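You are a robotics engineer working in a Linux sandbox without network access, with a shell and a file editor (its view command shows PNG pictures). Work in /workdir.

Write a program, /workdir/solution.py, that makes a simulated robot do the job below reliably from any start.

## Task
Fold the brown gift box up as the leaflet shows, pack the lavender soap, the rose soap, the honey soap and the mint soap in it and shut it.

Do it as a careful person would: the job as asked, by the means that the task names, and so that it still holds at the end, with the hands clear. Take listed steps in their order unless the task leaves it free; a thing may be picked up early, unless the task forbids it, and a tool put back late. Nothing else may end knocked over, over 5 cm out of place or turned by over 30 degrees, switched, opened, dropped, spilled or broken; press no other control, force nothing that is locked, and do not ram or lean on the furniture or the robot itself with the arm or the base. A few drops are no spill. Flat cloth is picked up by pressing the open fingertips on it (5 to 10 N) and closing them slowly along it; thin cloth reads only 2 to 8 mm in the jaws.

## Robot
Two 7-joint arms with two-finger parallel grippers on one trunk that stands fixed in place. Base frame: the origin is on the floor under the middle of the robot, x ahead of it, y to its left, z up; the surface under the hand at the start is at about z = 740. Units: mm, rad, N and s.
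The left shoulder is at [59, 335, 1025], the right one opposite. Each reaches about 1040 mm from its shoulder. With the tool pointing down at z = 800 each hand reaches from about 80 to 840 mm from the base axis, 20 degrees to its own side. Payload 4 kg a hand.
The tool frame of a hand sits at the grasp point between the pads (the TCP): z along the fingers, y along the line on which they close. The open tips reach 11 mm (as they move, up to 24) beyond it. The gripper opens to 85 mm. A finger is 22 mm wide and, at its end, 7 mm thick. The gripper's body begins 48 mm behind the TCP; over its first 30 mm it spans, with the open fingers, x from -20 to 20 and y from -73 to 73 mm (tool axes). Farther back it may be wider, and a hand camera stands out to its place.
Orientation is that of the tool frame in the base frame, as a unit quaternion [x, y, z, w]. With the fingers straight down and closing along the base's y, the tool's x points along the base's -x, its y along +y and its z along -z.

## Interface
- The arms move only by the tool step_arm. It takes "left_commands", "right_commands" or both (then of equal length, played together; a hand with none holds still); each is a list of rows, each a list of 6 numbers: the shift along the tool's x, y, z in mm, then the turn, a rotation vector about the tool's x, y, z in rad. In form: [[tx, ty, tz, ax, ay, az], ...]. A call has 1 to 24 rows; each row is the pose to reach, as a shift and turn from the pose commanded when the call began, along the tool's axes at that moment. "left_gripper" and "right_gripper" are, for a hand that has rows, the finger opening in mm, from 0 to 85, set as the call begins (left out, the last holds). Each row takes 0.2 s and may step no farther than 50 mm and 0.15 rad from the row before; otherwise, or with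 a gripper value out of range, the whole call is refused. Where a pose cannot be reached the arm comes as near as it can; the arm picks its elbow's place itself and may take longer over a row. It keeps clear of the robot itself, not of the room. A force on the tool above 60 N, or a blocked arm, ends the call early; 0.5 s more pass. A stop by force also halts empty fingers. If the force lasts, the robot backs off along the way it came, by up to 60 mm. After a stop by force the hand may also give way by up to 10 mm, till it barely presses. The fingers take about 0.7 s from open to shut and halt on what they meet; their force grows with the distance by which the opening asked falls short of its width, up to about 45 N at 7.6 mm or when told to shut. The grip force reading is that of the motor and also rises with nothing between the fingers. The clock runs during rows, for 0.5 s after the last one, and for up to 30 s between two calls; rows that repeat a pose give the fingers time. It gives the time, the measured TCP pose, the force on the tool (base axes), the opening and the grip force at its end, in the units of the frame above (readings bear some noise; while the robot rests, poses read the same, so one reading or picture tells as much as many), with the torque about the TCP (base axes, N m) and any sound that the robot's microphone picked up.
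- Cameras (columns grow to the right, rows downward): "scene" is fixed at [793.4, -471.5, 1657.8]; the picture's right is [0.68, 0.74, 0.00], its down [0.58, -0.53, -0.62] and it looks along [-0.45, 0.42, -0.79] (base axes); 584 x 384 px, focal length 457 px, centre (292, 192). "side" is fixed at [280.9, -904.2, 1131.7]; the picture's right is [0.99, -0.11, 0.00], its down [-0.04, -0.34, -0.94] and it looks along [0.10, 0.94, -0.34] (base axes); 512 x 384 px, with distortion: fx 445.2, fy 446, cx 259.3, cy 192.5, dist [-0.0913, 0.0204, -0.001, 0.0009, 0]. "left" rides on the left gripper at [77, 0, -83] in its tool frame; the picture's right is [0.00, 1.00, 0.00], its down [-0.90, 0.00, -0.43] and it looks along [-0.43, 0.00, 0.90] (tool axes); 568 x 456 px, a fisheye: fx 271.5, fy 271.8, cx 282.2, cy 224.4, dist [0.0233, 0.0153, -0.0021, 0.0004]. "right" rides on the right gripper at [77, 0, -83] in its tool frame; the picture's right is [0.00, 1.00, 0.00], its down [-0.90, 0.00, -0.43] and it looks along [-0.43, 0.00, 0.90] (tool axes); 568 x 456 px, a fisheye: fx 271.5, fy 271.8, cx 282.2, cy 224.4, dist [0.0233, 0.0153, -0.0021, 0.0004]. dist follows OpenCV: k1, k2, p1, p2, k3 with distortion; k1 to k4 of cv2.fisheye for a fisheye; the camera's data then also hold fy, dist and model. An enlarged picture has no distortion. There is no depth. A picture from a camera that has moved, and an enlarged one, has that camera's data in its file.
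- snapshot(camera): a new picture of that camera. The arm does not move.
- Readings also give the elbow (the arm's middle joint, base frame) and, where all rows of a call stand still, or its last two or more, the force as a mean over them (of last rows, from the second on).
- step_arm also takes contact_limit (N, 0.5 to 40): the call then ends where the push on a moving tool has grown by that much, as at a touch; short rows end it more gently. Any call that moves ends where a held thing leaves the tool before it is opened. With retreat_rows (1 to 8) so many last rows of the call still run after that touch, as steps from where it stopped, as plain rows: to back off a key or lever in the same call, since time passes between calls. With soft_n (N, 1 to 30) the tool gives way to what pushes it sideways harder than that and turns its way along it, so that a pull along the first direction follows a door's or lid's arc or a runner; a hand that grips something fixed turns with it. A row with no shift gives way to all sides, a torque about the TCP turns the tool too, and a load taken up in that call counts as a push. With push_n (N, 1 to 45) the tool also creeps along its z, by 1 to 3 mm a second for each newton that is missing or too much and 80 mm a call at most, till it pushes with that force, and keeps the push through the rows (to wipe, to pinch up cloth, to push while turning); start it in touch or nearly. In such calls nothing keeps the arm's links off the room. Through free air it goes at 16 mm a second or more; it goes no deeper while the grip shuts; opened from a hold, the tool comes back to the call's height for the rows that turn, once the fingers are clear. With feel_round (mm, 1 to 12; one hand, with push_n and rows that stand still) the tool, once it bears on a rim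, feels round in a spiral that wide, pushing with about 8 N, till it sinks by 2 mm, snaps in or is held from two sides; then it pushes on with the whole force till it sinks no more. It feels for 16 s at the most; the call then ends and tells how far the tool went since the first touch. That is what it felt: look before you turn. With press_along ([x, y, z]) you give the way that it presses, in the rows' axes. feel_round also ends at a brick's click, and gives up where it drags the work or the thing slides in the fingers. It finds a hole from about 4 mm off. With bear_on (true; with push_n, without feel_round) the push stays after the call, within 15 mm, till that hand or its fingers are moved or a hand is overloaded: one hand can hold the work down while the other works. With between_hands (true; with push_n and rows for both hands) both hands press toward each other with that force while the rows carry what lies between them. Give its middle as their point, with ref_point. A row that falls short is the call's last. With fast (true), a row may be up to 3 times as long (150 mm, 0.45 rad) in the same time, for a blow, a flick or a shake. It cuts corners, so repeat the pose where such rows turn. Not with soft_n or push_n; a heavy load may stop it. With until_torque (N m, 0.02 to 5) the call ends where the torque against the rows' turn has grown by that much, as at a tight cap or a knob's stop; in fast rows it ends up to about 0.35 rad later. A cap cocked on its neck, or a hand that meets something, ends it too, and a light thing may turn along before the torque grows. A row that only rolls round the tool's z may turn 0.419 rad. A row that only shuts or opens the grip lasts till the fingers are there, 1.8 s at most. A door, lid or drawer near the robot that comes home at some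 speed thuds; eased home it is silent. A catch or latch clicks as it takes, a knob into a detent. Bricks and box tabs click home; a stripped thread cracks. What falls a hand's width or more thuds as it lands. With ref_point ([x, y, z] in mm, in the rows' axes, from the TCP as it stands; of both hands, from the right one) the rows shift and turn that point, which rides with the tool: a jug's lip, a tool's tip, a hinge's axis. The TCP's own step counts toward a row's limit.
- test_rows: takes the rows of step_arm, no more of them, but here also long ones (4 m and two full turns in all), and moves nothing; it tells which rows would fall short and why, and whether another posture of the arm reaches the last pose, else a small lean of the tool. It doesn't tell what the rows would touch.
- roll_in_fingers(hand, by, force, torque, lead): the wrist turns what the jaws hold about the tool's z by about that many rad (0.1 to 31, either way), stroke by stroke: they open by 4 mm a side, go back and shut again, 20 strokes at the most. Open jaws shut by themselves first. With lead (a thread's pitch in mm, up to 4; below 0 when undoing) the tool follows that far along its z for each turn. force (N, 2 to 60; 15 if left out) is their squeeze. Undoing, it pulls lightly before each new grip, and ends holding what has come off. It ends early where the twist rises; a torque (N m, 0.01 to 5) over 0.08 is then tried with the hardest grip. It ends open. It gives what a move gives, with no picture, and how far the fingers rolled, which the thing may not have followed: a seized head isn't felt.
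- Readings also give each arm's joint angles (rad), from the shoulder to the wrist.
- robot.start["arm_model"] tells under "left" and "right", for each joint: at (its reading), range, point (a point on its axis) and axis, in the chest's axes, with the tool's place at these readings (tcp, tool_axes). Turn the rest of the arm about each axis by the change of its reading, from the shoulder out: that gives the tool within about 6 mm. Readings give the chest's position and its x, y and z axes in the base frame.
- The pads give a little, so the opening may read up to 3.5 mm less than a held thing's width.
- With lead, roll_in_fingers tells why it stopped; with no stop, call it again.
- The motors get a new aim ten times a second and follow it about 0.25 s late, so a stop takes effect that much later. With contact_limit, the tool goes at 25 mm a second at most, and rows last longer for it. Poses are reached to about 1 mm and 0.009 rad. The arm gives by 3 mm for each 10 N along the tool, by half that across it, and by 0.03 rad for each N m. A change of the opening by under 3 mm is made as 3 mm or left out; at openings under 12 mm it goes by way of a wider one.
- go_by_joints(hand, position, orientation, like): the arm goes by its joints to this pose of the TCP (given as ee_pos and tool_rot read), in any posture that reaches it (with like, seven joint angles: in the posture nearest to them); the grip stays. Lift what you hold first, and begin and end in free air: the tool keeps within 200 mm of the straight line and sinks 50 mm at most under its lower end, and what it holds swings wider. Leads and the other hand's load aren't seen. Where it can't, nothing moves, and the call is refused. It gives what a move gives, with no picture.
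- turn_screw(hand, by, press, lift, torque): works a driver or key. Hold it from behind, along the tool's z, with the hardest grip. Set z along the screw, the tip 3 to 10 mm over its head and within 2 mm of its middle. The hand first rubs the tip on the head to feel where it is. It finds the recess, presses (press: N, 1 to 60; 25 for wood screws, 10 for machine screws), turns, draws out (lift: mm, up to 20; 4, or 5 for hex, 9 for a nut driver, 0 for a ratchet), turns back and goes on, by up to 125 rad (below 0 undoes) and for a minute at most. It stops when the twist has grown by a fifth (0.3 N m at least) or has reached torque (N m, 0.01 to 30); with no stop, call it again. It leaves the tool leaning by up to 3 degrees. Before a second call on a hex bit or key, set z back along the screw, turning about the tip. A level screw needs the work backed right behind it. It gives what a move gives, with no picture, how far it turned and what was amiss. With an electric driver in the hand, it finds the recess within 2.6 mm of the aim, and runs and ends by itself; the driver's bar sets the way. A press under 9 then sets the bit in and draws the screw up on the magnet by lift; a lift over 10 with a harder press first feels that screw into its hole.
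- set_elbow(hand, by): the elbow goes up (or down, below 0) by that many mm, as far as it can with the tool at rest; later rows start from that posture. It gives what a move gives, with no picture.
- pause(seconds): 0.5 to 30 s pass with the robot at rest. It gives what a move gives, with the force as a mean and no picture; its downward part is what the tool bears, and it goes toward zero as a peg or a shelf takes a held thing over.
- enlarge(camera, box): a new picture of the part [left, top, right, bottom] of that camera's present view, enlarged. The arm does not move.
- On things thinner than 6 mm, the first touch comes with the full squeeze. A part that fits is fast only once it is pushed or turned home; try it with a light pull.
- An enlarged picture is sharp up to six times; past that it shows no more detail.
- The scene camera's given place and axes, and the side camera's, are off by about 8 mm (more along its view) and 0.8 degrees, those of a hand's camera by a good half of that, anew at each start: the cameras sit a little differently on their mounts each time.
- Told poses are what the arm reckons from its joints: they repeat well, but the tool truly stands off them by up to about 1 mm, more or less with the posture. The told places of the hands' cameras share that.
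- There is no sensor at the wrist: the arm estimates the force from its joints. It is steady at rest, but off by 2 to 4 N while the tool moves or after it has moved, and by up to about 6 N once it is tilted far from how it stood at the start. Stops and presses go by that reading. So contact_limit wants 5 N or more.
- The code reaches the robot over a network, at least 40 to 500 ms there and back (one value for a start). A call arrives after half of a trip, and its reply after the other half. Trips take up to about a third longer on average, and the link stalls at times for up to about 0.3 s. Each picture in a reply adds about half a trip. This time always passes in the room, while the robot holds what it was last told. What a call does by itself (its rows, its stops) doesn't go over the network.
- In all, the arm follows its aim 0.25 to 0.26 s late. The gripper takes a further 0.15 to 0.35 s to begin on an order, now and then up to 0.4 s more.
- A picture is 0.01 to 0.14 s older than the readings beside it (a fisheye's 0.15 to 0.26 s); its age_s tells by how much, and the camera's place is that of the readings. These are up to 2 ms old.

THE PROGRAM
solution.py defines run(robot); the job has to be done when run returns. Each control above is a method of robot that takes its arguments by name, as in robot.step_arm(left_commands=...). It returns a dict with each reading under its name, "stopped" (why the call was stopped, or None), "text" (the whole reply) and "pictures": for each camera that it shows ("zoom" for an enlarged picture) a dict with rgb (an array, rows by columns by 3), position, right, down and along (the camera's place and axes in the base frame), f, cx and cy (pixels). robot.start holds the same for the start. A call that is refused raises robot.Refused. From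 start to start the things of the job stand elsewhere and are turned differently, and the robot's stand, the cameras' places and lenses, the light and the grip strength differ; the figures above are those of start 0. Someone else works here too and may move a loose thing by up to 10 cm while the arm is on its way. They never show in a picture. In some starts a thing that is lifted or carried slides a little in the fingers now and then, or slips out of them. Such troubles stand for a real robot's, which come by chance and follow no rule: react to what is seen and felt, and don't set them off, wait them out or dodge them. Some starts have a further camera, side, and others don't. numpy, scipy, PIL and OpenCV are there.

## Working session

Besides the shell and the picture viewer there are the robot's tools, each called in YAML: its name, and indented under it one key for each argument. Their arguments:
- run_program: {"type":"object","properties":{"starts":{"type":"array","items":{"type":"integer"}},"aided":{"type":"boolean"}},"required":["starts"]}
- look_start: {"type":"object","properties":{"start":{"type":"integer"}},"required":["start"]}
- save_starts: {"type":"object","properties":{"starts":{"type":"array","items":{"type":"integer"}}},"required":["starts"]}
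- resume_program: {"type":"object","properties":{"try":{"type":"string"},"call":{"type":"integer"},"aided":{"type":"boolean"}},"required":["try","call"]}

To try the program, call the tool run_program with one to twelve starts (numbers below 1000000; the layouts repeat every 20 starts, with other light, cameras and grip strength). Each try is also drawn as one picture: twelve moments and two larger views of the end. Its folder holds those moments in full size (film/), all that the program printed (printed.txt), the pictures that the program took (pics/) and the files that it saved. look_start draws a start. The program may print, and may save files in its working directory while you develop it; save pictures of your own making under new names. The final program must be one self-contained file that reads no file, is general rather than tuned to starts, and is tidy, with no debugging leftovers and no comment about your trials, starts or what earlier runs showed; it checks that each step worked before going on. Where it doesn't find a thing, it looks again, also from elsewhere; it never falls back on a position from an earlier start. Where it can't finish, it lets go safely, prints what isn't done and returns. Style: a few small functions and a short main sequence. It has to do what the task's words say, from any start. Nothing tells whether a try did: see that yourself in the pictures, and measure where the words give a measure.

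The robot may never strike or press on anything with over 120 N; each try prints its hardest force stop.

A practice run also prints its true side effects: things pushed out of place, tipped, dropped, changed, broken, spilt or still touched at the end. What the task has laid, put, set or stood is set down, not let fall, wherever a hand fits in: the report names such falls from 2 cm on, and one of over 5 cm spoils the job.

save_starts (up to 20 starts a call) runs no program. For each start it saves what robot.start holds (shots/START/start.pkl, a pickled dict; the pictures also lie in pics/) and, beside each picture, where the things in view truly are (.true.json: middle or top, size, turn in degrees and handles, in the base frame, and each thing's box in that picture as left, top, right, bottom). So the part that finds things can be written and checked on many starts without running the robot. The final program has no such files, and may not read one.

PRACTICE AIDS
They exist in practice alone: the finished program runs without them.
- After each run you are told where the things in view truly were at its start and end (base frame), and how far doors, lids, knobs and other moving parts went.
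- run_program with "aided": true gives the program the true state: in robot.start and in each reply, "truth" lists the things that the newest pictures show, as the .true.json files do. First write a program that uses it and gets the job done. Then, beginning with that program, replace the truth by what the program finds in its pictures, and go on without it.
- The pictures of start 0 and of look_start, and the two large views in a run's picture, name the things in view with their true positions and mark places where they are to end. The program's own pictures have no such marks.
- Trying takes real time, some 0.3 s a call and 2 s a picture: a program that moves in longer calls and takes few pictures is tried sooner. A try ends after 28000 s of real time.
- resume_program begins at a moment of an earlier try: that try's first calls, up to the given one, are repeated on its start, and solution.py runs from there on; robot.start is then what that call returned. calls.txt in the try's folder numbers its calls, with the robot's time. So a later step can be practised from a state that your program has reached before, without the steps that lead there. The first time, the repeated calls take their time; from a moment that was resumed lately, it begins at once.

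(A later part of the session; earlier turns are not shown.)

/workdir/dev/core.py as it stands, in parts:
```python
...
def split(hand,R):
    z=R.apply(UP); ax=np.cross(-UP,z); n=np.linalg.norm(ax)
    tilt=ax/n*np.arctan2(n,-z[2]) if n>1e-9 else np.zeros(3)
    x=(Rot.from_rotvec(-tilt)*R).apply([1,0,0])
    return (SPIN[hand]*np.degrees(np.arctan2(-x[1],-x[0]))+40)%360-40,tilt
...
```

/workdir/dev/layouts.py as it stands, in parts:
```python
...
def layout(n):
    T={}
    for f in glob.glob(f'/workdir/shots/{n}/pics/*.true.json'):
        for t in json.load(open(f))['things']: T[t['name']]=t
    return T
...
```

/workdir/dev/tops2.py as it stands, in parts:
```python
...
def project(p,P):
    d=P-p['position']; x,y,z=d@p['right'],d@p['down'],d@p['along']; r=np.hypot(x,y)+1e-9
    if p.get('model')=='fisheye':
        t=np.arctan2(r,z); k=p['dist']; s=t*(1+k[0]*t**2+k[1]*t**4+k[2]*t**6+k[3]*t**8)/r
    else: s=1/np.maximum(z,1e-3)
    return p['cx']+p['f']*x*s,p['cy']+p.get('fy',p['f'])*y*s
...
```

```bash
cd /workdir && cat dev/sim.py
```

```text
"""Own rough offline model of box + two floating hands, built from measurements. Mimics robot.step_arm."""
import numpy as np, mujoco, cv2
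from scipy.spatial.transform import Rotation as Rot
from scipy.spatial import ConvexHull
def tipz(g): return -33+np.sqrt(57.5**2-(g/2-5.5)**2)
def drive(g): return .699-np.arcsin((g/2-5.6)/57.5)
def rect(x0,x1,y0,y1): return [(x0,y0),(x1,y0),(x1,y1),(x0,y1)]
P={'base':(None,None,None,rect(-76.5,76.5,-81.6,81.5),0)}
for s,n in((1,'right'),(-1,'left')):
    m=lambda pts:[(s*x,y) for x,y in pts]
    P[n+' side']=('base',(s*76.5,0),(0,-s),m(rect(76.5,128,-78.3,78.2)),157)
    P[n+' front ear']=(n+' side',(0,-78.3),(-1,0),m([(79.4,-78.3),(125.5,-78.3),(125.5,-119),(115.5,-138.5),(79.4,-138.5)]),46)
    P[n+' back ear']=(n+' side',(0,78.2),(1,0),m([(80,78.2),(125.5,78.2),(125.5,109),(116,129),(80,129)]),46)
P['front wall']=('base',(0,-81.6),(-1,0),rect(-78,78,-132.8,-81.6),153)
P['wall top']=('front wall',(0,-132.8),(-1,0),rect(-73.5,73.5,-139.6,-132.8),147)
P['inner wall']=('wall top',(0,-139.6),(-1,0),[(-73.5,-139.6),(73.5,-139.6),(71,-188.5),(-71,-188.5)],147)
P['back wall']=('base',(0,81.5),(1,0),rect(-76.5,76.5,81.5,132.5),153)
P['lid']=('back wall',(0,132.5),(1,0),rect(-72.5,72.5,132.5,285.6),145)
for s,n in((1,'right'),(-1,'left')):
    P[n+' lid wing']=('lid',(s*72,0),(0,-s),[(s*x,y) for x,y in[(72,137.5),(80,138.5),(90,144.5),(101,156.5),(109,170),(115.5,184),(115.5,260),(72,277)]],140)
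P['lid flap']=('lid',(0,285.6),(1,0),[(-67.5,285.6),(67.5,285.6),(56,328),(-56,328)],135)
def f(v): return ' '.join('%.6g'%x for x in np.ravel(v))
def hand_xml(h,bit,assets):
    c=f'contype="{bit}" conaffinity="1"'
    def mesh(name,pts): assets.append(f'<mesh name="{h}{name}" vertex="{f(np.array(pts)/1e3)}"/>'); return f'<geom name="{h}:{name}" type="mesh" mesh="{h}{name}" {c} mass="0.02"/>'
    bx=lambda x,ys:[(sx*x,y,z) for sx in(-1,1) for y,z in ys]
    x=f'<body name="{h}" gravcomp="1"><freejoint name="{h}"/><inertial pos="0 0 0" mass="2" diaginertia=".02 .02 .02"/>'
    x+=mesh('palm',bx(20,[(-20,-58),(20,-58),(42,-80),(-42,-80)]))
    x+=f'<geom name="{h}:body" type="cylinder" size=".043" fromto="0 0 -.085 0 0 -.14" {c}/><geom name="{h}:wrist" type="cylinder" size=".047" fromto="0 0 -.12 0 0 -.33" {c}/>'
    x+=f'<geom name="{h}:cam" type="box" size=".018 .018 .018" pos=".085 0 -.1" euler="0 -25 0" {c}/><geom name="{h}:vis" type="box" size=".022 .045 .014" pos=".066 0 -.14" {c}/><geom name="{h}:block" type="box" size=".012 .018 .021" pos="-.056 0 -.113" {c}/>'
    for s in(1,-1):
        m=lambda l:[(s*y,z) for y,z in l]; at=lambda y,z: f'0 {s*y/1e3} {z/1e3}'
        def bar(name,w,t,p,q):
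            p,q=np.array(p),np.array(q); d=(q-p)/np.linalg.norm(q-p); n=np.array([d[1],-d[0]])
            return mesh(name,bx(w,m([p-t*n,p+t*n,q-t*n,q+t*n,p-t*d*.8,q+t*d*.8])))
        J=lambda n,rest: f'<joint name="{h}{n}{s}" axis="{s} 0 0" solreflimit="0.003 1" solimplimit="0.99 0.999 0.001" {rest}/>'
        x+=f'<body gravcomp="1" pos="{at(30.6,-83.5)}">'+J('drv','armature="0.005" damping="0.1"')+bar(f'knuckle{s}',9,6.5,(0,0),(31.5,-3.8))
        x+=f'<body gravcomp="1" name="{h}c{s}" pos="{at(31.5,-3.76)}">'+J('cpl','armature="0.001" range="-90 0"')+bar(f'coup{s}',13.5,6,(0,0),(6.1,47.3))+'</body></body>'
        x+=f'<body gravcomp="1" pos="{at(13.2,-77.5)}">'+J('spr','armature="0.001" damping="0.005" stiffness="0.05" springref="150" range="-17 50"')+bar(f'link{s}',19.5,5.5,(0,0),(37,44))
        x+=f'<body gravcomp="1" name="{h}f{s}" pos="{at(55,37.5)}">'+J('fol',f'armature="0.001" range="-50 50" pos="{at(-18,6.5)}"')
        m=lambda l:[(s*(y-25.6),z+51) for y,z in l]
        x+=mesh(f'pad{s}',bx(11,m([(0,0),(6.3,0),(6.3,-37.5),(0,-37.5)])))
        x+=mesh(f'back{s}',bx(8,m([(6,-6),(11,-6),(13,-9),(13,-37.5),(6,-37.5)])))
        x+=mesh(f'fol{s}',bx(13.5,m([(3,-38),(13,-37),(31,-47),(30,-57),(3,-50)])))+'</body></body>'
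    return x+'</body>'
class Refused(Exception): pass
class Sim:
    Refused=Refused
    def __init__(s,ratio=0.545,relax=0.19,my=0.26,mu=0.5,mu_card=0.4,mu_table=0.35,centre=(520,71),yaw=173,soaps=(),err=(0,0,0),latch=True):
        s.ratio,s.relax,s.err,s.latch=ratio,relax,np.array(err,float),latch
        assets=[]
        def body(n):
            par,piv,ax,pts,L=P[n]; k=n.replace(' ','_')
            assets.append(f'<mesh name="{k}" vertex="{f([(x/1e3,y/1e3,z) for x,y in pts for z in(-.0015,.0015)])}"/>')
            x=f'<body name="{n}"'+(f' pos="{centre[0]/1e3} {centre[1]/1e3} .7415" euler="0 0 {yaw}"><freejoint name="box"/>' if par is None else
               f'><joint name="{n}" pos="{piv[0]/1e3} {piv[1]/1e3} 0" axis="{ax[0]} {ax[1]} 0" range="-45 178" armature="2e-5" damping="{0.004*L/157}" frictionloss="{0.012*L/157}"/>')
            x+=f'<geom name="{n}" type="mesh" mesh="{k}" density="170" friction="{mu_card}" contype="1" conaffinity="1"/>'
            return x+''.join(body(c) for c in P if P[c][0]==n)+'</body>'
        w=body('base')+hand_xml('left',2,assets)+hand_xml('right',4,assets)
        for i,(x,y,a) in enumerate(soaps): w+=f'<body name="soap{i}" pos="{x/1e3} {y/1e3} .7535" euler="0 0 {a}"><freejoint/><geom name="soap{i}" type="box" size=".0275 .02 .0095" mass=".042" friction=".4"/></body>'
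        act=''.join(f'<position joint="{h}drv{k}" kp="34" forcerange="-2.5 2.5"/>' for h in('left','right') for k in(1,-1))
        so='solref="0.003 1" solimp="0.99 0.999 0.001"'
        eq=''.join(f'<joint joint1="{h}drv1" joint2="{h}drv-1" {so}/>'+''.join(f'<connect anchor="0 0 0" body1="{h}f{k}" body2="{h}c{k}" {so}/>' for k in(1,-1)) for h in('left','right'))
        pairs=''.join(f'<pair geom1="{h}:pad1" geom2="{h}:pad-1" {so}/>' for h in('left','right'))
        xml=f'''<mujoco><option timestep="0.001" integrator="implicitfast" cone="elliptic" impratio="10"><flag multiccd="enable"/></option>
<default><geom solref="0.003 1" solimp="0.99 0.999 0.0005" friction="{mu}"/></default><asset>{''.join(assets)}</asset>
<worldbody><geom name="table" type="plane" size="2 2 1" pos="0 0 .74" friction="{mu_table}" priority="1"/>{w}</worldbody><actuator>{act}</actuator><equality>{eq}</equality><contact>{pairs}</contact></mujoco>'''
        s.m=mujoco.MjModel.from_xml_string(xml); s.d=mujoco.MjData(s.m); m,d=s.m,s.d
        s.names=[n for n in P if n!='base']; s.jid=np.array([m.joint(n).id for n in s.names]); s.qa=m.jnt_qposadr[s.jid]
        s.My=np.array([P[n][4] for n in s.names])*my/157; s.peak=np.full(14,15.); s.held=np.zeros(14); s.locked=False
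        s.cmd={'left':(np.array([494.,227,1042]),np.diag([-1.,1,-1])),'right':(np.array([530.,-116,1007]),np.diag([-1.,1,-1]))}
        s.gap={'left':85.,'right':85.}; s.gapcmd=dict(s.gap); s.F={h:np.zeros(3) for h in s.cmd}
        for h,(p,R) in s.cmd.items():
            d.joint(h).qpos[:]=np.r_[p/1e3,Rot.from_matrix(R).as_quat(scalar_first=True)]
        s.hb={h:m.body(h).id for h in s.cmd}; s.touch={}; s.clear=99; s.frames=[]; s.maxF=0
        s.hg={h:[g for g in range(m.ngeom) if m.geom(g).name.startswith(h+':')] for h in s.cmd}
        mujoco.mj_forward(m,d); s.start=s.reply()
    def angles(s): return dict(zip(s.names,np.round(np.degrees(s.d.qpos[s.qa]),1).tolist()))
    def crease(s,dt):
        q=np.degrees(s.d.qpos[s.qa]); s.peak=np.maximum(s.peak,q)
        st=s.ratio*(s.peak-15); s.held=np.minimum(s.relax*(s.peak-st)*(s.peak>20),s.held+np.maximum(0,q-st-s.held)*dt/45)
        s.m.jnt_stiffness[s.jid]=s.My*(.68+.32*np.exp(-np.maximum(0,s.peak-15)/10))/np.radians(s.peak-st); s.m.qpos_spring[s.qa]=np.radians(st+s.held)
        i=[s.names.index(n) for n in('front wall','wall top','inner wall')]
        if s.latch and not s.locked:
            tip=s.d.body('inner wall').xpos+s.d.body('inner wall').xmat.reshape(3,3)@[0,-.1885,0]
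            t=s.d.body('base').xmat.reshape(3,3).T@(tip-s.d.body('base').xpos)*1e3
            if t[2]<4 and -78<t[1]<-73 and abs(q[i[0]]-90)<10: s.locked=True; s.sound='click'
        if s.locked: s.m.jnt_stiffness[s.jid[i]]=3; s.m.qpos_spring[s.qa[i]]=np.pi/2
    def tick(s,aim,n=4):
        m,d=s.m,s.d; dt=n*.001
        s.crease(dt)
        for k,h in enumerate(s.cmd):
            b=s.hb[h]; p,R=aim[h]; v=d.joint(h).qvel; Rc=d.xmat[b].reshape(3,3)
            F=(p+s.err-d.xpos[b]*1e3)*[1.3,1.8,3.3]; s.F[h]=-F; s.maxF=max(s.maxF,np.linalg.norm(F) if np.linalg.norm(v[:3])<.005 else 0)
            E=R@Rc.T; w=.5*np.array([E[2,1]-E[1,2],E[0,2]-E[2,0],E[1,0]-E[0,1]])
            d.xfrc_applied[b]=np.r_[F-v[:3]*[130,130,180],33*w-1.6*(Rc@v[3:])]
            s.gap[h]+=np.clip(s.gapcmd[h]-s.gap[h],-121*dt,121*dt)
            d.ctrl[2*k:2*k+2]=drive(s.gap[h]) if s.gap[h]>0 else .88
        mujoco.mj_step(m,d,n)
    def watch(s):
        m,d=s.m,s.d
        for i,c in enumerate(d.contact):
            a,b=sorted([m.geom(c.geom1).name,m.geom(c.geom2).name],key=lambda n:':' not in n)
            if ':' in a and ':' not in b:
                fo=np.zeros(6); mujoco.mj_contactForce(m,d,i,fo); key=a.rstrip('-1')+'>'+b
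                if fo[0]>0.2: s.touch[key]=max(s.touch.get(key,0),round(fo[0]))
        for a in s.hg['left']:
            near=np.linalg.norm(d.geom_xpos[s.hg['right']]-d.geom_xpos[a],axis=1)-m.geom_rbound[s.hg['right']]-m.geom_rbound[a]<s.clear/1e3
            for b in np.array(s.hg['right'])[near]:
                x=mujoco.mj_geomDistance(m,d,a,b,.1,None)*1e3
                if x<s.clear and x!=0: s.clear=x; s.pair=(m.geom(a).name,m.geom(b).name)
    def wait(s,t):
        for i in range(int(t/.004)):
            s.tick(s.cmd)
            if i%50==0: s.watch()
    def step_arm(s,left_commands=None,right_commands=None,left_gripper=None,right_gripper=None):
        rows={h:np.array([[0]*6]+r,float) for h,r in(('left',left_commands),('right',right_commands)) if r}
        for h,g in(('left',left_gripper),('right',right_gripper)):
            if g is not None: s.gapcmd[h]=g
        for r in rows.values():
            assert len(r)<=25 and np.linalg.norm(np.diff(r[:,:3],axis=0),axis=1).max()<=50
        base=dict(s.cmd); s.sound=None
        for i in range(len(next(iter(rows.values())))-1):
            seg={}
            for h,r in rows.items():
                p,R=base[h]; Ra,Rb=[Rot.from_matrix(R)*Rot.from_rotvec(r[j,3:]) for j in(i,i+1)]; rv=(Ra.inv()*Rb).as_rotvec(); assert np.linalg.norm(rv)<=.1501
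                u=np.arange(1,51)[:,None]/50; seg[h]=(p+(r[i,:3]+u*(r[i+1,:3]-r[i,:3]))@R.T,(Ra*Rot.from_rotvec(u*rv)).as_matrix())
            for k in range(50):
                for h in seg: s.cmd[h]=(seg[h][0][k],seg[h][1][k])
                s.tick(s.cmd)
                if k%25==0: s.watch()
        s.wait(.6); return s.reply()
    def pause(s,seconds): s.sound=None; s.wait(seconds); return s.reply()
    def reply(s):
        d=s.d; r={'stopped':None,'text':'sound: click' if getattr(s,'sound',None) else '','pictures':{},'time':d.time}
        for h,b in s.hb.items():
            r[h+'_ee_pos']=d.xpos[b]*1e3-s.err; r[h+'_tool_rot']=Rot.from_matrix(d.xmat[b].reshape(3,3)).as_quat(); r[h+'_ft_force']=s.F[h]
            r[h+'_finger_gap']=2*(5.6+57.5*np.sin(.699-d.joint(f'{h}drv1').qpos[0]))
        R=d.body('base').xmat.reshape(3,3)
        r['truth']=[{'name':'brown gift box','centre':np.round(d.body('base').xpos*1e3,1).tolist(),'yaw':round(float(np.degrees(np.arctan2(R[1,0],R[0,0]))),1),'tilt':round(float(np.degrees(np.arccos(min(1,R[2,2])))),1)}]+[{'name':'brown gift box '+n,'now':a} for n,a in s.angles().items()]
        return r
    def curl(s,h): return max(-np.degrees(s.d.joint(f'{h}cpl{k}').qpos[0]) for k in(1,-1))
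    def report(s):
        t=f"touch {s.touch} clear {s.clear:.0f} {getattr(s,'pair','') if s.clear<30 else ''}"; s.touch={}; s.clear=99; return t
    def draw(s,label='',az=30,el=35,at=(0,40,50),size=(400,320),scale=.85):
        m,d=s.m,s.d; Rb=d.body('base').xmat.reshape(3,3); yaw=np.arctan2(Rb[1,0],Rb[0,0]); a=np.radians(az)+yaw; e=np.radians(el)
        v=np.array([np.cos(a)*np.cos(e),np.sin(a)*np.cos(e),np.sin(e)]); r=np.array([-np.sin(a),np.cos(a),0]); u=np.cross(v,r); C=np.array([r,-u,v])
        o=np.r_[d.body('base').xpos[:2]*1e3,740]+Rot.from_euler('z',yaw).apply(at); im=np.full((size[1],size[0],3),(120,150,130),'u1'); zb=np.full(im.shape[:2],-1e9); ids=np.zeros(im.shape[:2],int)
        for g in range(1,m.ngeom):
            z=m.geom_size[g]; t=m.geom_type[g]
            if t==7: k=m.geom_dataid[g]; pts=m.mesh_vert[m.mesh_vertadr[k]:][:m.mesh_vertnum[k]]
            elif t==6: pts=np.array([(i,j,k) for i in(-1,1) for j in(-1,1) for k in(-1,1)])*z
            else: pts=np.array([(z[0]*np.cos(w),z[0]*np.sin(w),k*z[1]) for w in np.arange(12)*np.pi/6 for k in(-1,1)])
            q=((pts@d.geom_xmat[g].reshape(3,3).T+d.geom_xpos[g])*1e3-o)@C.T*scale+[size[0]/2,size[1]/2,0]; H=ConvexHull(q); n=m.geom(g).name
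            col=np.array((90,90,140) if n.startswith('left:') else (140,90,90) if ':' in n else (230,200,230) if 'soap' in n else (215,170,110))
            for tri,eq in zip(H.simplices,H.equations):
                if eq[2]<1e-3: continue
                mk=np.zeros(im.shape[:2],'u1'); cv2.fillConvexPoly(mk,np.round(q[tri,:2]).astype('i4'),1); y,x=np.nonzero(mk)
                zz=np.clip(-(eq[0]*x+eq[1]*y+eq[3])/eq[2],q[tri,2].min(),q[tri,2].max()); ok=zz>zb[y,x]; y,x=y[ok],x[ok]
                zb[y,x]=zz[ok]; ids[y,x]=g; im[y,x]=col*(.55+.45*abs(eq[:3]@[.4,-.6,.69]))
        im[1:][np.diff(ids,axis=0)!=0]//=2; im[:,1:][np.diff(ids,axis=1)!=0]//=2
        cv2.putText(im,label,(4,14),0,.5,(255,255,255)); s.frames.append(im)
    def save(s,name='pics/t.png',cols=4):
        fr=s.frames+[0*s.frames[0]]*(-len(s.frames)%cols)
        cv2.imwrite(name,np.vstack([np.hstack(fr[i:i+cols]) for i in range(0,len(fr),cols)])[...,::-1]); s.frames=[]
def snapshot(s,a):
    import copy
    return copy.deepcopy({k:v for k,v in s.__dict__.items() if k not in('m','frames')}),copy.deepcopy({k:v for k,v in a.__dict__.items() if k!='r'})
def restore(s,a,snap):
    import copy
    s.__dict__.update(copy.deepcopy(snap[0])); a.__dict__.update(copy.deepcopy(snap[1]))
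def preset(r,peaks,held=True):
    for n,p in peaks.items():
        for i,k in enumerate(r.names):
            if k.replace('right ','').replace('left ','')==n:
                r.peak[i]=p; st=r.ratio*(p-15); r.held[i]=r.relax*(p-st)*(1 if held and n in('side','lid wing','lid flap','back ear') else .2); r.d.qpos[r.qa[i]]=np.radians(st+r.held[i])
    mujoco.mj_forward(r.m,r.d)
def place(r,a,h,pose,gap):
    p,R=pose; r.cmd[h]=(p,R.as_matrix()); a.cmd[h]=pose; r.gap[h]=r.gapcmd[h]=gap
    r.d.joint(h).qpos[:]=np.r_[(p+r.err)/1e3,R.as_quat(scalar_first=True)]
    for k in(1,-1):
        for n,q in(('drv',1),('spr',1),('fol',-1),('cpl',0)): r.d.joint(f'{h}{n}{k}').qpos=q*drive(gap)
    mujoco.mj_forward(r.m,r.d)
def random_sim(seed,**kw):
    g=np.random.default_rng(seed); u=g.uniform
    k=dict(ratio=u(.47,.62),my=u(.18,.32),mu=u(.45,.8),mu_card=u(.3,.6),mu_table=u(.4,.55),err=(u(-2,2),u(-2,2),u(-1,1)),centre=(450,60),yaw=180); k.update(kw)
    r=Sim(**k); r.My*=u(.98,1.02,14); r.desc=' '.join(f'{a}={np.round(k[a],2)}' for a in('ratio','my','mu','mu_card','err')); return r
```

```bash
cd /workdir && cat dev/t3.py dev/t4.py dev/t5.py dev/layouts.py dev/tops2.py dev/tile.py dev/e4.py; ls runs/029_start0 runs/031_start0; cat runs/029_start0/solution.py 2>/dev/null | tail -60
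```

```text
import sys,multiprocessing as mp
from sim import *
exec(open('dev/core.py').read()); exec(open('dev/steps.py').read())
def trial(seed):
    global show
    r=random_sim(seed,my=np.random.default_rng(seed).uniform(.18,.4)); a=Arms(r); b=true_box(a); preset(r,{'side':125,'front ear':138,'back ear':138})
    place(r,a,b.back,b.pose(b.back,(0,100,120)),0); place(r,a,b.front,b.pose(b.front,(0,-170,130),270),0); a.pause(.5)
    log=[]
    def show(a,tag,**k):
        q=r.angles()
        if tag[0]=='(' or tag=='up': log.append('%2.0f/%3.0f/%2.0f/%2.0f/%2.0f'%tuple(q[k] for k in('left side','left front ear','front wall','wall top','inner wall')))
    front_roll(a)
    F=max([v for k,v in r.touch.items() if k.startswith(b.front)])
    return f"{seed} {'OK ' if r.locked else 'BAD'} F{F:3} "+' | '.join(log[:4]+log[-1:])+f" clr {r.clear:.0f} "+('' if r.locked else r.desc)
with mp.Pool(2) as p:
    for l in p.imap(trial,range(int(sys.argv[1]))): print(l)
exec(open('dev/t5.py').read().split("def trial")[0])
r=Sim(centre=(450,60),yaw=180,my=.26,soaps=[(450+x,60+y,90) for x in(-28,28) for y in(-33,27)],mu_table=.45); a=Arms(r); b=true_box(a); tray(r); preset(r,{'lid wing':162}); preset(r,{'lid flap':100},False)
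place(r,a,b.back,b.pose(b.back,(0,340,230)),0); place(r,a,b.front,b.pose(b.front,(0,-70,130),270),0); a.pause(.5)
KEYS='bw lid Rw Lw flap Lbe'; zoom=lambda *a:0
preset(r,{"back wall":100}); shut(a); r.save(cols=6)
import sys,multiprocessing as mp
from sim import *
exec(open('dev/core.py').read()); exec(open('dev/steps.py').read())
def tray(r):
    preset(r,{'side':135,'front ear':138,'back ear':166})
    for n in r.names:
        if 'side' in n or 'front' in n or n in('wall top','inner wall'): i=r.names.index(n); r.d.qpos[r.qa[i]]=np.pi/2; r.peak[i]=max(r.peak[i],90)
    r.locked=True; mujoco.mj_forward(r.m,r.d)
def trial(seed):
    global DRAW,KEYS
    r=random_sim(seed,my=np.random.default_rng(seed).uniform(.18,.4)) if seed>=0 else Sim(centre=(450,60),yaw=180,my=.26); a=Arms(r); b=true_box(a); tray(r)
    place(r,a,b.back,b.pose(b.back,(0,200,120)),0); place(r,a,b.front,b.pose(b.front,(0,-70,130),270),0); a.pause(.5)
    KEYS='Rw Lw flap'; DRAW=seed<0
    if seed>=0: globals()['show']=lambda *a,**k:0
    lid_panels(a); q=r.angles()
    if seed<0: r.save(cols=5)
    return f"{seed} {[q[k] for k in('lid flap','right lid wing','left lid wing')]} clr {r.clear:.0f} {getattr(r,'desc','')}"
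if __name__=='__main__':
    n=int(sys.argv[1])
    if n==0: print(trial(-1))
    with mp.Pool(2) as p:
        for l in p.imap(trial,range(n)): print(l)
import json,glob,pickle,numpy as np
def layout(n):
    T={}
    for f in glob.glob(f'/workdir/shots/{n}/pics/*.true.json'):
        for t in json.load(open(f))['things']: T[t['name']]=t
    return T
if __name__=='__main__':
    exec(open('/workdir/dev/core.py').read())
    for n in range(20):
        T=layout(n); t=T['brown gift box']; b=Box(*t['centre'][:2],t['yaw']); s=pickle.load(open(f'/workdir/shots/{n}/start.pkl','rb'))
        sh={h:np.array(s['chest position'])+np.array(s['chest axes']).T@s['arm_model'][h]['point'][1] for h in SPIN}
        def d(h,p,lean):
            q,R=b.pose(h,p,270,lean); return round(np.linalg.norm(q-R.apply([0,0,310])-sh[h]))
        print(n,t['centre'][:2],t['yaw'],np.round(sh['left']),'hold lid',d(b.front,(-30,175,0),(0,-26)),d(b.front,(0,245,0),(0,-26)),'far wing',d(b.back,(-110,200,0),(-10,0)),'far side',d(b.back,(-120,0,0),(-10,0)),
          'soaps',[tuple(int(v) for v in b.local(np.array(T[k]['centre']))[:2]) for k in T if 'soap' in k],[k for k in T if 'soap' not in k and 'box' not in k])
import pickle,numpy as np,cv2
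def project(p,P):
    d=P-p['position']; x,y,z=d@p['right'],d@p['down'],d@p['along']; r=np.hypot(x,y)+1e-9
    if p.get('model')=='fisheye':
        t=np.arctan2(r,z); k=p['dist']; s=t*(1+k[0]*t**2+k[1]*t**4+k[2]*t**6+k[3]*t**8)/r
    else: s=1/np.maximum(z,1e-3)
    return p['cx']+p['f']*x*s,p['cy']+p.get('fy',p['f'])*y*s
out=[]
for n in range(20):
    s=pickle.load(open(f'/workdir/shots/{n}/start.pkl','rb'))
    X,Y=np.meshgrid(np.arange(1000,150,-3.),np.arange(600,-600,-3.),indexing='ij'); P=np.stack([X,Y,0*X+740],-1)
    p=s['pictures']['scene']; u,v=project(p,P); im=cv2.remap(p['rgb'],u.astype('f4'),v.astype('f4'),cv2.INTER_LINEAR)
    for h in('left','right'):
        p=s['pictures'][h]; u,v=project(p,P); w=cv2.remap(p['rgb'],u.astype('f4'),v.astype('f4'),cv2.INTER_LINEAR)
        ok=(w.max(-1)>70)&(v<290)&((Y>0)==(h=='left'))&(v>0); im[ok]=w[ok]
    for x in(300,500,700): cv2.line(im,(0,int((1000-x)/3)),(12,int((1000-x)/3)),(255,0,0),1)
    cv2.putText(im,str(n),(4,16),0,.6,(255,255,0),2); out.append(im)
cv2.imwrite('/workdir/pics/t.png',np.vstack([np.hstack(out[i:i+5]) for i in range(0,20,5)])[...,::-1])
import sys
from PIL import Image
out=sys.argv[1]; cols=int(sys.argv[2]); sc=float(sys.argv[3]); fs=sys.argv[4:]
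ims=[Image.open(f).convert('RGB') for f in fs]
w=max(i.width for i in ims); h=max(i.height for i in ims)
W=Image.new('RGB',(w*cols,h*((len(ims)+cols-1)//cols)))
for k,i in enumerate(ims): W.paste(i,(w*(k%cols),h*(k//cols)))
W.resize((int(W.width*sc),int(W.height*sc)),Image.LANCZOS).save(out)
def run(robot):
    b=Bot(robot); c,B=b.frame()
    W=lambda x,y,z: c+B@V(x,y,z)
    RR=B@rot([1,0,0],-15)@ori([0,0,-1],[0,-1,0]); q=V(0,-6*np.sign(RR[:,1]@B[:,0]),24)
    def show(tag,h='right'):
        p,R=b.pose(h); a=b.angles(); t=b.truth['brown gift box']
        print(tag,B.T@(p+R@q-c),'F',B.T@b.force(h),a.get('right side'),t['centre'],t['yaw'])
    Q=lambda p,R:(p-R@q,R)
    Y=45
    def arc(a):
        t=np.radians(a)
        if a<90: return Q(W(76.5+51*np.cos(t)+1.5,Y,51*np.sin(t)-10*a/90),RR)
        return Q(W(76.5+41*np.cos(t)+1.5*np.sin(t),Y,1.5+41*np.sin(t)-1.5*np.cos(t)+3),RR)
    b.go('right',[Q(W(140,Y,60),RR),Q(W(130,Y,25),RR)])
    for top,hold in ((135,0),(135,0),(135,0),(135,5),(135,10),(135,20),(135,30),(135,60),(135,120)):
        b.go('right',[arc(a) for a in list(range(45,top,10))+[top]],step=10)
        for k in range(0,hold,30): b.take(robot.pause(seconds=min(30,hold)))
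        show(f'a {top}')
        b.go('right',[arc(a) for a in list(range(45,top,15))[::-1]]+[Q(W(130,Y,25),RR)],step=20); show('  rel')
    b.take(robot.pause(seconds=30)); show('30s')
    b.zoom('side',[245,170,330,234],'a2')
runs/029_start0:
calls.txt
film
film.png
pics
printed.txt
solution.py
z.png

runs/031_start0:
calls.txt
film
film.png
pics
printed.txt
solution.py
z.png
def back_wall(a):
    b=true_box(a); h=b.back; rim(a,b)
    def at(t,up,gap):
        c,n=cs(t); return b.pose(h,(70,81.5+150*c-up*n,1.5+150*n+up*c),270,(0,30-t),gap)
    a.go(h,at(0,70,50),grip=50); a.go(h,at(0,16,50),step=20); a.go(h,*[at(0,16,0)]*3,grip=0); show(a,'wing',**K3)
    a.go(h,*[at(t,16,0) for t in range(5,56,10)],step=10); show(a,'raised',**K3)
    a.go(h,at(40,16,0),at(28,16,0),step=10); a.go(h,*[at(28,16,40)]*3,grip=40); a.go(h,at(28,80,40)); show(a,'let go',**K3)
def shut(a):
    b=true_box(a); h=b.back
    at=lambda y,z,lean: b.pose(h,(0,y,z),180,(0,lean),0,(0,-1))
    a.go(h,rise(a,h,220),at(320,200,30),grip=0); a.go(h,at(310,30,35))
    for t,r,l in((10,180,35),(30,180,35),(50,180,30),(70,180,25),(88,180,20)):
        a.go(h,at(81.5+r*cs(t)[0]+6,r*cs(t)[1],l),step=15); show(a,f'wall{t}',**K3)
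    for t in(105,120,130,140,150,160,170,176,180,183):
        c,n=cs(t); a.go(h,at(81.5+125*c+4*n,52.5+125*n-4*c,20),step=8); show(a,f'lid{t}',**K3)
    a.pause(3); a.go(h,at(-43,120,20),step=8); show(a,'off',**K3)
    a.go(b.front,rise(a,b.front),step=10); show(a,'free',**K3)
def across(b,h,hinge,out):
    """poses of the shut fingertips in the upright plane across a crease; u,z give the tip's edge that faces the crease"""
    out=V(*out); along=np.abs(out[::-1])
    def at(u,z,lean=2,v=0,sway=0):
        p,R=b.pose(h,(*(V(*hinge)+u*out+v*along),z),270,lean*out+sway*along)
        axis=R.apply([11,0,0] if out[1] else [0,6.3,0])
        return p+axis*np.sign(axis@(b.B@[*out,0])),R
    return at
def pry2(a,h,at,L,bite,top=42):
    a.go(h,rise(a,h),at(L+9,90),at(L+9,12),grip=0)
    a.go(h,at(L+9,-1),at(L-bite,-1),step=5); show(a,'bite',**K2)
    a.go(h,*[at(L*cs(t)[0]-bite,L*cs(t)[1]-1) for t in np.linspace(0,top,5)[1:]],step=4); show(a,'lift',**K2)
    a.go(h,at(L*cs(top)[0]+3,L*cs(top)[1]-1),at(L+16,L*.5),step=8); show(a,'rel',**K2)
def crease2(a,h,at,L,peak,step,v=0,sway=0):
    k=dict(lean=12,v=v,sway=sway); r=L-10
    def arc(t):
        c,n=cs(t); off=step*np.clip((135-t)/50,0,1)
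        return at(L*c+off-2,L*n-10,**k) if t<75 else at(r*c+(1.5+off)*n,2+r*n-1.5*c,**k)
    a.go(h,at(L+16,20,**k),at(L+12,5,**k),step=15)
    a.go(h,*[arc(t) for t in[20,30,45,60,*range(80,peak-5,15),peak]],step=8); show(a,'over',**K2)
    a.pause(8)
    a.go(h,*[arc(t) for t in range(peak-15,80,-15)],at(30,L-7,**k),at(32,100,**k),step=12); show(a,'done',**K2)
def lid_panels(a):
    b=true_box(a); h=b.back
    park(a,b,h,340); hold(a,b,b.front,(0,190),(0,-26),12)
    b=true_box(a); pry2(a,h,across(b,h,(0,285.6),(0,1)),42.4,11)
    b=true_box(a); crease2(a,h,across(b,h,(0,285.6),(0,1)),42.4,170,0)
    for s in(1,-1):
        b=true_box(a); park(a,b,h,340); hold(a,b,b.front,(-s*25,190),(0,-26),12)
        b=true_box(a); at=across(b,h,(s*72,205),(s,0))
        a.go(h,at(60,110,8,90)); pry2(a,h,at,43.5,16)
        b=true_box(a); at=across(b,h,(s*72,205),(s,0))
        crease2(a,h,at,43.5,170,6,35,18)
    park(a,b,h,340)
def run(robot):
    global KEYS
    a=Arms(robot); b=Box(458,103,176); h,k=b.front,b.back
    KEYS='fw top in'; at=plane(b,h,(0,-81.6),(0,-1),270,0)
    a.cmd[k]=b.pose(k,(76.5,35,14),270,(0,28),0); a.pause(.5); b=true_box(a); at=plane(b,h,(0,-81.6),(0,-1),270,0)
    a.go(h,at(-5,70,0),at(-5,60,0))
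    for z in(53,50,47,44): a.go(h,at(-5,z,0),step=4); show(a,f'seat{z}')
    a.go(h,at(-5,110,0)); a.go(k,*[a.cmd[k]]*3,grip=30); a.go(k,b.pose(k,(76.5,70,90),270,(0,28),0)); show(a,'free')
    KEYS='Rw Lw flap'; lid_panels(a); zoom(a,b,(0,150,30),'scene',70)
```

```bash
cd /workdir && for r in 023 024 025 026 027 028; do echo "== $r"; sed -n '/^def run/,$p' runs/${r}_start0/solution.py; done; cat runs/028_start0/printed.txt | tail -40
```

```text
== 023
def run(robot):
    global KEYS
    a=Arms(robot); a.pause(.5); resync(a); b=true_box(a)
    KEYS='Rs Ls Rfe Lfe fw top in'
    front(a)
== 024
def run(robot):
    global KEYS
    a=Arms(robot); a.pause(.5); b=true_box(a); h=b.front
    KEYS='Rs Ls Rfe Lfe fw top in'; at=plane(b,h,(0,-81.6),(0,-1),180,55,-1)
    for seg in [[(0,92),(-15,90)],[(-36,80)],[(-25,70)],[(-25,56)],[(-27,40)],[(-30,18)]]:
        a.go(h,*[at(*p) for p in seg],step=6); show(a,f"{seg[-1]} {tip(a,b,h,(0,1))+[0,81.6,0]} gap {a.last[h+'_finger_gap']}")
        zoom(a,b,(0,-70,70),'scene',30)
== 025
def run(robot):
    global KEYS
    a=Arms(robot); a.pause(.5); resync(a); b=true_box(a)
    KEYS='Rs Ls Rfe Lfe fw top in'
    front(a); zoom(a,b,(0,-70,40),'scene',40)
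== 026
def run(robot):
    global KEYS
    a=Arms(robot); b=Box(458,103,176); h,k=b.front,b.back
    KEYS='Rs Ls Rfe Lfe fw top in'; at=plane(b,h,(0,-81.6),(0,-1),270,0)
    a.cmd[h]=at(-36,54,0); a.cmd[k]=b.pose(k,(76.5,35,14),270,(0,28),0); a.pause(.5)
    def go(*seg,step=6):
        a.go(h,*[at(*p) for p in seg],step=step); show(a,f"{seg[-1]} {tip(a,b,h,(0,1))+[0,81.6,0]}")
    for i in range(3):
        go((-38,48,0)); go((-38,64,0),(-38,54,0),step=20)
    go((-42,42,0))
    if a.force(h)[2]>15: return
    go((-46,34,0)); go((-44,25,0),(-37,16,0)); go((-30,12,-3))
    for u,z in((-24,16),(-18,20),(-12,24),(-6,26),(0,26)):
        go((u,z,-5))
        if a.truth['inner wall']['now']>85: break
    zoom(a,b,(0,-70,30),'scene',30)
    go((-30,24,0),(-30,90,0),step=10); a.pause(1); show(a,'end'); zoom(a,b,(0,-70,30),'scene',30)
    print(a.last['truth'])
== 027
def run(robot):
    global KEYS
    a=Arms(robot); b=Box(458,103,176); h,k=b.front,b.back
    KEYS='fw top in'; at=plane(b,h,(0,-81.6),(0,-1),270,0)
    a.cmd[h]=at(-30,12,-3); a.cmd[k]=b.pose(k,(76.5,35,14),270,(0,28),0); a.pause(.5)
    a.go(h,at(-31,9,-5,30),step=8); show(a,'side')
    for d in range(4,34,4):
        a.move({h:[at(-31+d,9+d*.1,-5,30)],k:[b.pose(k,(76.5,35+d*.8,14),270,(0,28),0)]},4); show(a,f"{d} {tip(a,b,h,(0,1))+[0,81.6,0]}")
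        if a.truth['inner wall']['now']>80 or abs(a.force(h)[1])>42: break
    zoom(a,b,(0,-70,30),'scene',30)
    a.move({h:[at(-30,12,-5,30)],k:[b.pose(k,(76.5,35,14),270,(0,28),0)]},6); show(a,'off')
    a.go(h,at(-30,90,0,30),step=10); a.pause(1); show(a,'end'); zoom(a,b,(0,-70,30),'scene',30)
== 028
def run(robot):
    global KEYS
    a=Arms(robot); b=Box(458,103,176); h,k=b.front,b.back
    KEYS='fw top in'; at=plane(b,h,(0,-81.6),(0,-1),270,0)
    a.cmd[h]=at(-30,12,-3); a.cmd[k]=b.pose(k,(76.5,35,14),270,(0,28),0); a.pause(.5)
    a.go(h,at(-31,9,-5,30),step=8); show(a,'side')
    for d in (12,16,19,22,25,28,31,34):
        a.move({h:[at(-31+d,9+d*.1,-5,30)],k:[b.pose(k,(76.5,35+d*.8,14),270,(0,28),0)]},4); show(a,f"{d} {tip(a,b,h,(0,1))+[0,81.6,0]}")
        if abs(a.force(h)[1])>30: break
    zoom(a,b,(0,-70,30),'scene',30)
    a.move({h:[at(-30,12,-5,30)],k:[b.pose(k,(76.5,35,14),270,(0,28),0)]},6); show(a,'off')
    a.go(h,at(-30,90,0,30),step=10); a.pause(1); show(a,'end'); zoom(a,b,(0,-70,30),'scene',30)
189s side fw=89 top=96 in=64 | 459.0 106.0 177.0  F [-3.  1.  4.] [-0. -1. 13.] 
191s 12 [32.6 27.  11.4] fw=89 top=85 in=79 | 457.0 107.0 178.0  F [ 1. 13.  2.] [ -3. -19.   8.] 
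192s 16 [33.  23.7 11.8] fw=89 top=73 in=100 | 457.0 104.0 178.0  F [ 1. 15.  2.] [ -3. -20.   8.] 
192s 19 [32.8 21.  11.9] fw=90 top=72 in=108 | 458.0 101.0 178.0  F [ 0. 16.  3.] [ -2. -22.   9.] 
193s 22 [33.1 20.9 12.2] fw=90 top=73 in=107 | 458.0 101.0 178.0  F [ 2. 20.  1.] [ -3. -25.   6.] 
194s 25 [34.1 20.7 12.4] fw=90 top=73 in=107 | 457.0 102.0 179.0  F [ 3. 25.  1.] [ -4. -29.   6.] 
195s 28 [34.2 20.5 12.7] fw=90 top=74 in=107 | 457.0 102.0 179.0  F [ 5. 30. -0.] [ -5. -33.   5.] 
196s 31 [34.5 20.5 12.7] fw=90 top=74 in=106 | 457.0 102.0 179.0  F [ 6. 35. -0.] [ -6. -38.   3.] 
199s off fw=90 top=77 in=102 | 459.0 102.0 177.0  F [-1. -2.  2.] [-1.  2. 14.] 
203s end fw=90 top=78 in=101 | 460.0 103.0 176.0  F [-0. -1.  3.] [-2. -1. 12.] 
```

```bash
cd /workdir && cat > dev/v1.py <<'EOF'
import pickle,cv2,numpy as np,sys
log=pickle.load(open(sys.argv[1]+'/log.pkl','rb'))
ims=[p['rgb'] for p,t in log]
cv2.imwrite('pics/t.png',np.vstack([np.hstack(ims[i::2]) for i in range(2)])[...,::-1])
print({k:(v if k!='rgb' else 0) for k,v in log[0][0].items()})
EOF
python dev/v1.py runs/033_start9; python - <<'EOF'
import json
for t in json.load(open('/workdir/shots/9/pics/000_scene.true.json'))['things']: print({k:v for k,v in t.items()})
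EOF
```

```text
{'position': array([ 431.3,  112.3, 1103. ]), 'right': array([-0.8657,  0.5006,  0.0017]), 'down': array([0.452 , 0.7801, 0.4326]), 'along': array([ 0.2152,  0.3753, -0.9016]), 'f': 271.5, 'cx': 282.2, 'cy': 224.4, 'fy': 271.8, 'dist': array([ 0.0233,  0.0153, -0.0021,  0.0004]), 'model': 'fisheye', 'age_s': 0.197, 'rgb': 0, 'hand': 'left'}
{'name': 'brown gift box', 'centre': [612.0, 56.0, 741.0], 'size': [153.0, 163.0, 3.0], 'yaw': 162.0, 'tilt': 0, 'foot_top_z': [740.0, 743.0], 'box': [316, 170, 392, 223]}
{'name': 'lavender soap', 'centre': [653.0, 399.0, 749.0], 'size': [55.0, 40.0, 19.0], 'yaw': 107.0, 'tilt': 0, 'foot_top_z': [740.0, 759.0], 'box': [346, 105, 359, 121]}
{'name': 'brown gift box inside', 'top': [612.0, 55.0, 743.0], 'size': [126.0, 126.0], 'yaw': 162.0}
{'name': 'rose soap', 'centre': [527.0, 395.0, 749.0], 'size': [55.0, 40.0, 19.0], 'yaw': -163.0, 'tilt': 0, 'foot_top_z': [740.0, 759.0], 'box': [293, 108, 316, 123]}
{'name': 'honey soap', 'centre': [818.0, -217.0, 749.0], 'size': [55.0, 40.0, 19.0], 'yaw': -115.0, 'tilt': 0, 'foot_top_z': [740.0, 759.0], 'box': [477, 263, 503, 295]}
{'name': 'mint soap', 'centre': [422.0, -303.0, 749.0], 'size': [55.0, 40.0, 19.0], 'yaw': 85.0, 'tilt': 0, 'foot_top_z': [740.0, 759.0], 'box': [270, 316, 295, 350]}
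{'name': 'brown gift box right front ear', 'centre': [548.0, 190.0, 741.0], 'handles': [[559.0, 210.0, 741.0]], 'moves': 'turns', 'axis': [0.95, -0.3, 0.0], 'pivot': [538.0, 162.0, 741.0], 'now': -0.0, 'shut_open': [90.0, 0.0], 'box': [310, 153, 328, 168]}
{'name': 'brown gift box lid flap', 'centre': [520.0, -236.0, 741.0], 'handles': [[516.0, -249.0, 741.0]], 'moves': 'turns', 'axis': [-0.95, 0.3, 0.0], 'pivot': [526.0, -216.0, 741.0], 'now': 0.0, 'shut_open': [90.0, 0.0], 'box': [300, 284, 372, 316]}
{'name': 'brown gift box lid', 'centre': [549.0, -143.0, 741.0], 'moves': 'turns', 'axis': [-0.95, 0.3, 0.0], 'pivot': [572.0, -70.0, 741.0], 'now': 0.0, 'shut_open': [90.0, 0.0], 'box': [297, 228, 383, 299]}
{'name': 'brown gift box right lid wing', 'centre': [461.0, -119.0, 741.0], 'handles': [[443.0, -125.0, 741.0]], 'moves': 'turns', 'axis': [0.3, 0.95, 0.0], 'pivot': [481.0, -122.0, 741.0], 'now': 0.0, 'shut_open': [90.0, 0.0], 'box': [279, 230, 313, 281]}
{'name': 'brown gift box right side', 'centre': [515.0, 87.0, 741.0], 'moves': 'turns', 'axis': [0.3, 0.95, 0.0], 'pivot': [540.0, 79.0, 741.0], 'now': -0.0, 'shut_open': [90.0, 0.0], 'box': [294, 166, 327, 212]}
{'name': 'brown gift box left lid wing', 'centre': [636.0, -174.0, 741.0], 'handles': [[647.0, -190.0, 741.0]], 'moves': 'turns', 'axis': [-0.3, -0.95, 0.0], 'pivot': [618.0, -165.0, 741.0], 'now': 0.0, 'shut_open': [90.0, 0.0], 'box': [375, 241, 402, 296]}
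{'name': 'brown gift box wall top', 'centre': [654.0, 186.0, 741.0], 'moves': 'turns', 'axis': [0.95, -0.3, 0.0], 'pivot': [653.0, 183.0, 741.0], 'now': -0.0, 'shut_open': [90.0, 0.0], 'box': [350, 157, 393, 164]}
{'name': 'brown gift box front wall', 'centre': [645.0, 159.0, 741.0], 'moves': 'turns', 'axis': [0.95, -0.3, 0.0], 'pivot': [637.0, 134.0, 741.0], 'now': -0.0, 'shut_open': [90.0, 0.0], 'box': [343, 158, 394, 177]}
{'name': 'brown gift box inner wall', 'centre': [662.0, 213.0, 741.0], 'handles': [[667.0, 229.0, 741.0]], 'moves': 'turns', 'axis': [0.95, -0.3, 0.0], 'pivot': [655.0, 189.0, 741.0], 'now': 0.0, 'shut_open': [90.0, 0.0], 'box': [336, 145, 393, 162]}
{'name': 'brown gift box back wall', 'centre': [580.0, -46.0, 741.0], 'moves': 'turns', 'axis': [-0.95, 0.3, 0.0], 'pivot': [588.0, -22.0, 741.0], 'now': -0.0, 'shut_open': [90.0, 0.0], 'box': [312, 212, 386, 240]}
```

View /workdir/pics/t.png

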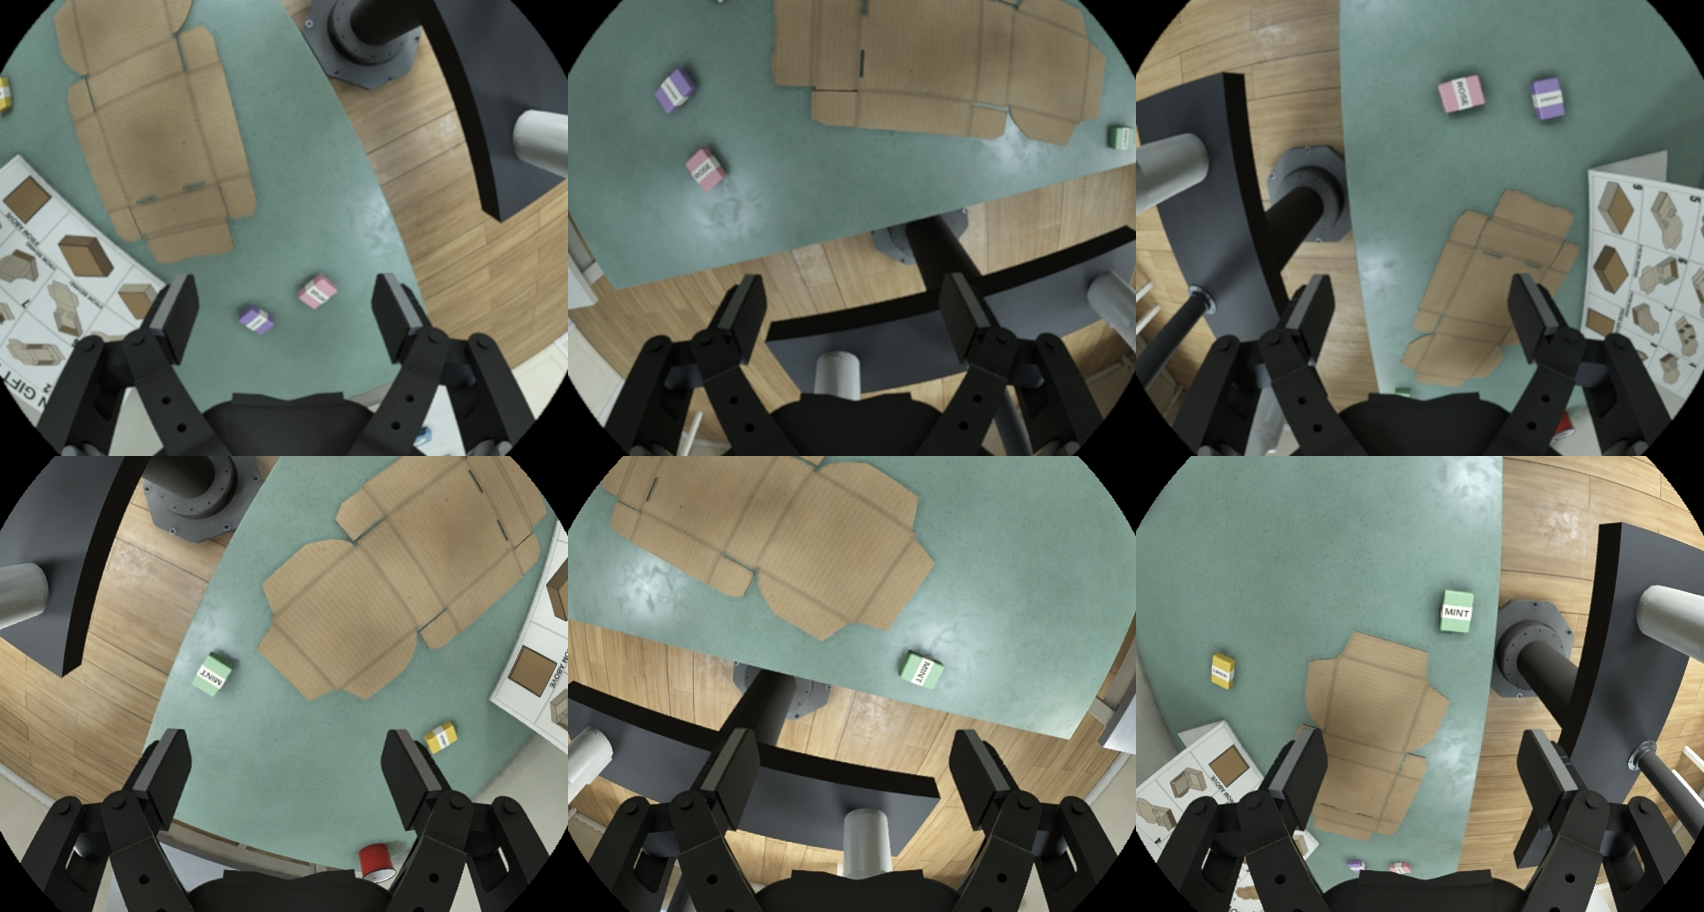

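```bash
cd /workdir && cat > dev/v2.py <<'EOF'
import pickle,numpy as np,cv2,glob
from layouts import layout
exec(open('dev/tops2.py').read().split('out=[]')[0])
np.set_printoptions(precision=2,suppress=True,linewidth=200)
S={}
def add(k,v): S.setdefault(k,[]).append(v)
def pics():
    for n in range(20):
        s=pickle.load(open(f'shots/{n}/start.pkl','rb'))
        for h in('left','right'): yield n,s['pictures'][h]
    for f in glob.glob('runs/033*/log.pkl'):
        for p,t in pickle.load(open(f,'rb')): yield int(f.split('start')[1].split('/')[0]),p
for n,p in pics():
    T=layout(n); im=cv2.GaussianBlur(p['rgb'].astype('f4'),(0,0),1)+1; L=np.log(im)
    g=(L[...,1]-L[...,0]>.08)&(im[...,1]>50); tab=np.median(L[g],0); add('table abs',[tab[0]-tab[1],tab[2]-tab[1],np.exp(tab[1])])
    def col(P):
        u,v=project(p,np.array(P,float))
        if 5<u<560 and 5<v<270 and np.hypot(u-284,v-228)<300:
            c=L[int(v+.5),int(u+.5)]-tab; return [c[0]-c[1],c[2]-c[1],c[1]]
    for k,t in T.items():
        if 'soap' in k:
            d=np.array([np.cos(np.radians(t['yaw'])),np.sin(np.radians(t['yaw'])),0])
            for s in(-1,1):
                c=col(np.array(t['centre'])+s*d*19+[0,0,9.5])
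                if c: add(k,c)
        if k in('brown gift box','brown gift box lid','brown gift box right side'):
            c=col(t['centre'])
            if c: add('card',c)
    c=L[g]-tab; add('table spread',np.r_[np.percentile(c[:,0]-c[:,1],[1,90]),np.percentile(c[:,2]-c[:,1],[1,99])])
for k,v in S.items():
    v=np.array(v); print(k,len(v),*[np.percentile(v[:,i],[2,15,50,85,98]) for i in range(v.shape[1])])
EOF
python dev/v2.py; python - <<'EOF'
import sys; sys.path.insert(0,'/workdir/dev')
from layouts import layout
print({k:v for k,v in layout(9).items() if 'box' not in k and 'soap' not in k})
EOF
```

```text
{}
numpy/_core/fromnumeric.py:3860: RuntimeWarning: Mean of empty slice.
  return _methods._mean(a, axis=axis, dtype=dtype,
numpy/_core/_methods.py:136: RuntimeWarning: invalid value encountered in divide
  ret = um.true_divide(
Traceback (most recent call last):
  File "/workdir/dev/v2.py", line 29, in <module>
    c=L[g]-tab; add('table spread',np.r_[np.percentile(c[:,0]-c[:,1],[1,90]),np.percentile(c[:,2]-c[:,1],[1,99])])
                                         ~~~~~~~~~~~~~^^^^^^^^^^^^^^^^^^^^^^
IndexError: index -1 is out of bounds for axis 0 with size 0
```

```bash
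cd /workdir && cat > dev/v3.py <<'EOF'
import pickle,numpy as np,cv2
ims=[]
for n in range(20):
    s=pickle.load(open(f'shots/{n}/start.pkl','rb'))
    for h in('left','right'):
        im=cv2.resize(s['pictures'][h]['rgb'],(190,152),interpolation=cv2.INTER_AREA).copy(); cv2.putText(im,f'{n}{h[0]}',(70,145),0,.5,(255,255,0),1); ims.append(im)
cv2.imwrite('pics/t.png',np.vstack([np.hstack(ims[i:i+8]) for i in range(0,40,8)])[...,::-1])
EOF
python dev/v3.py
```

```text
(no output)
```

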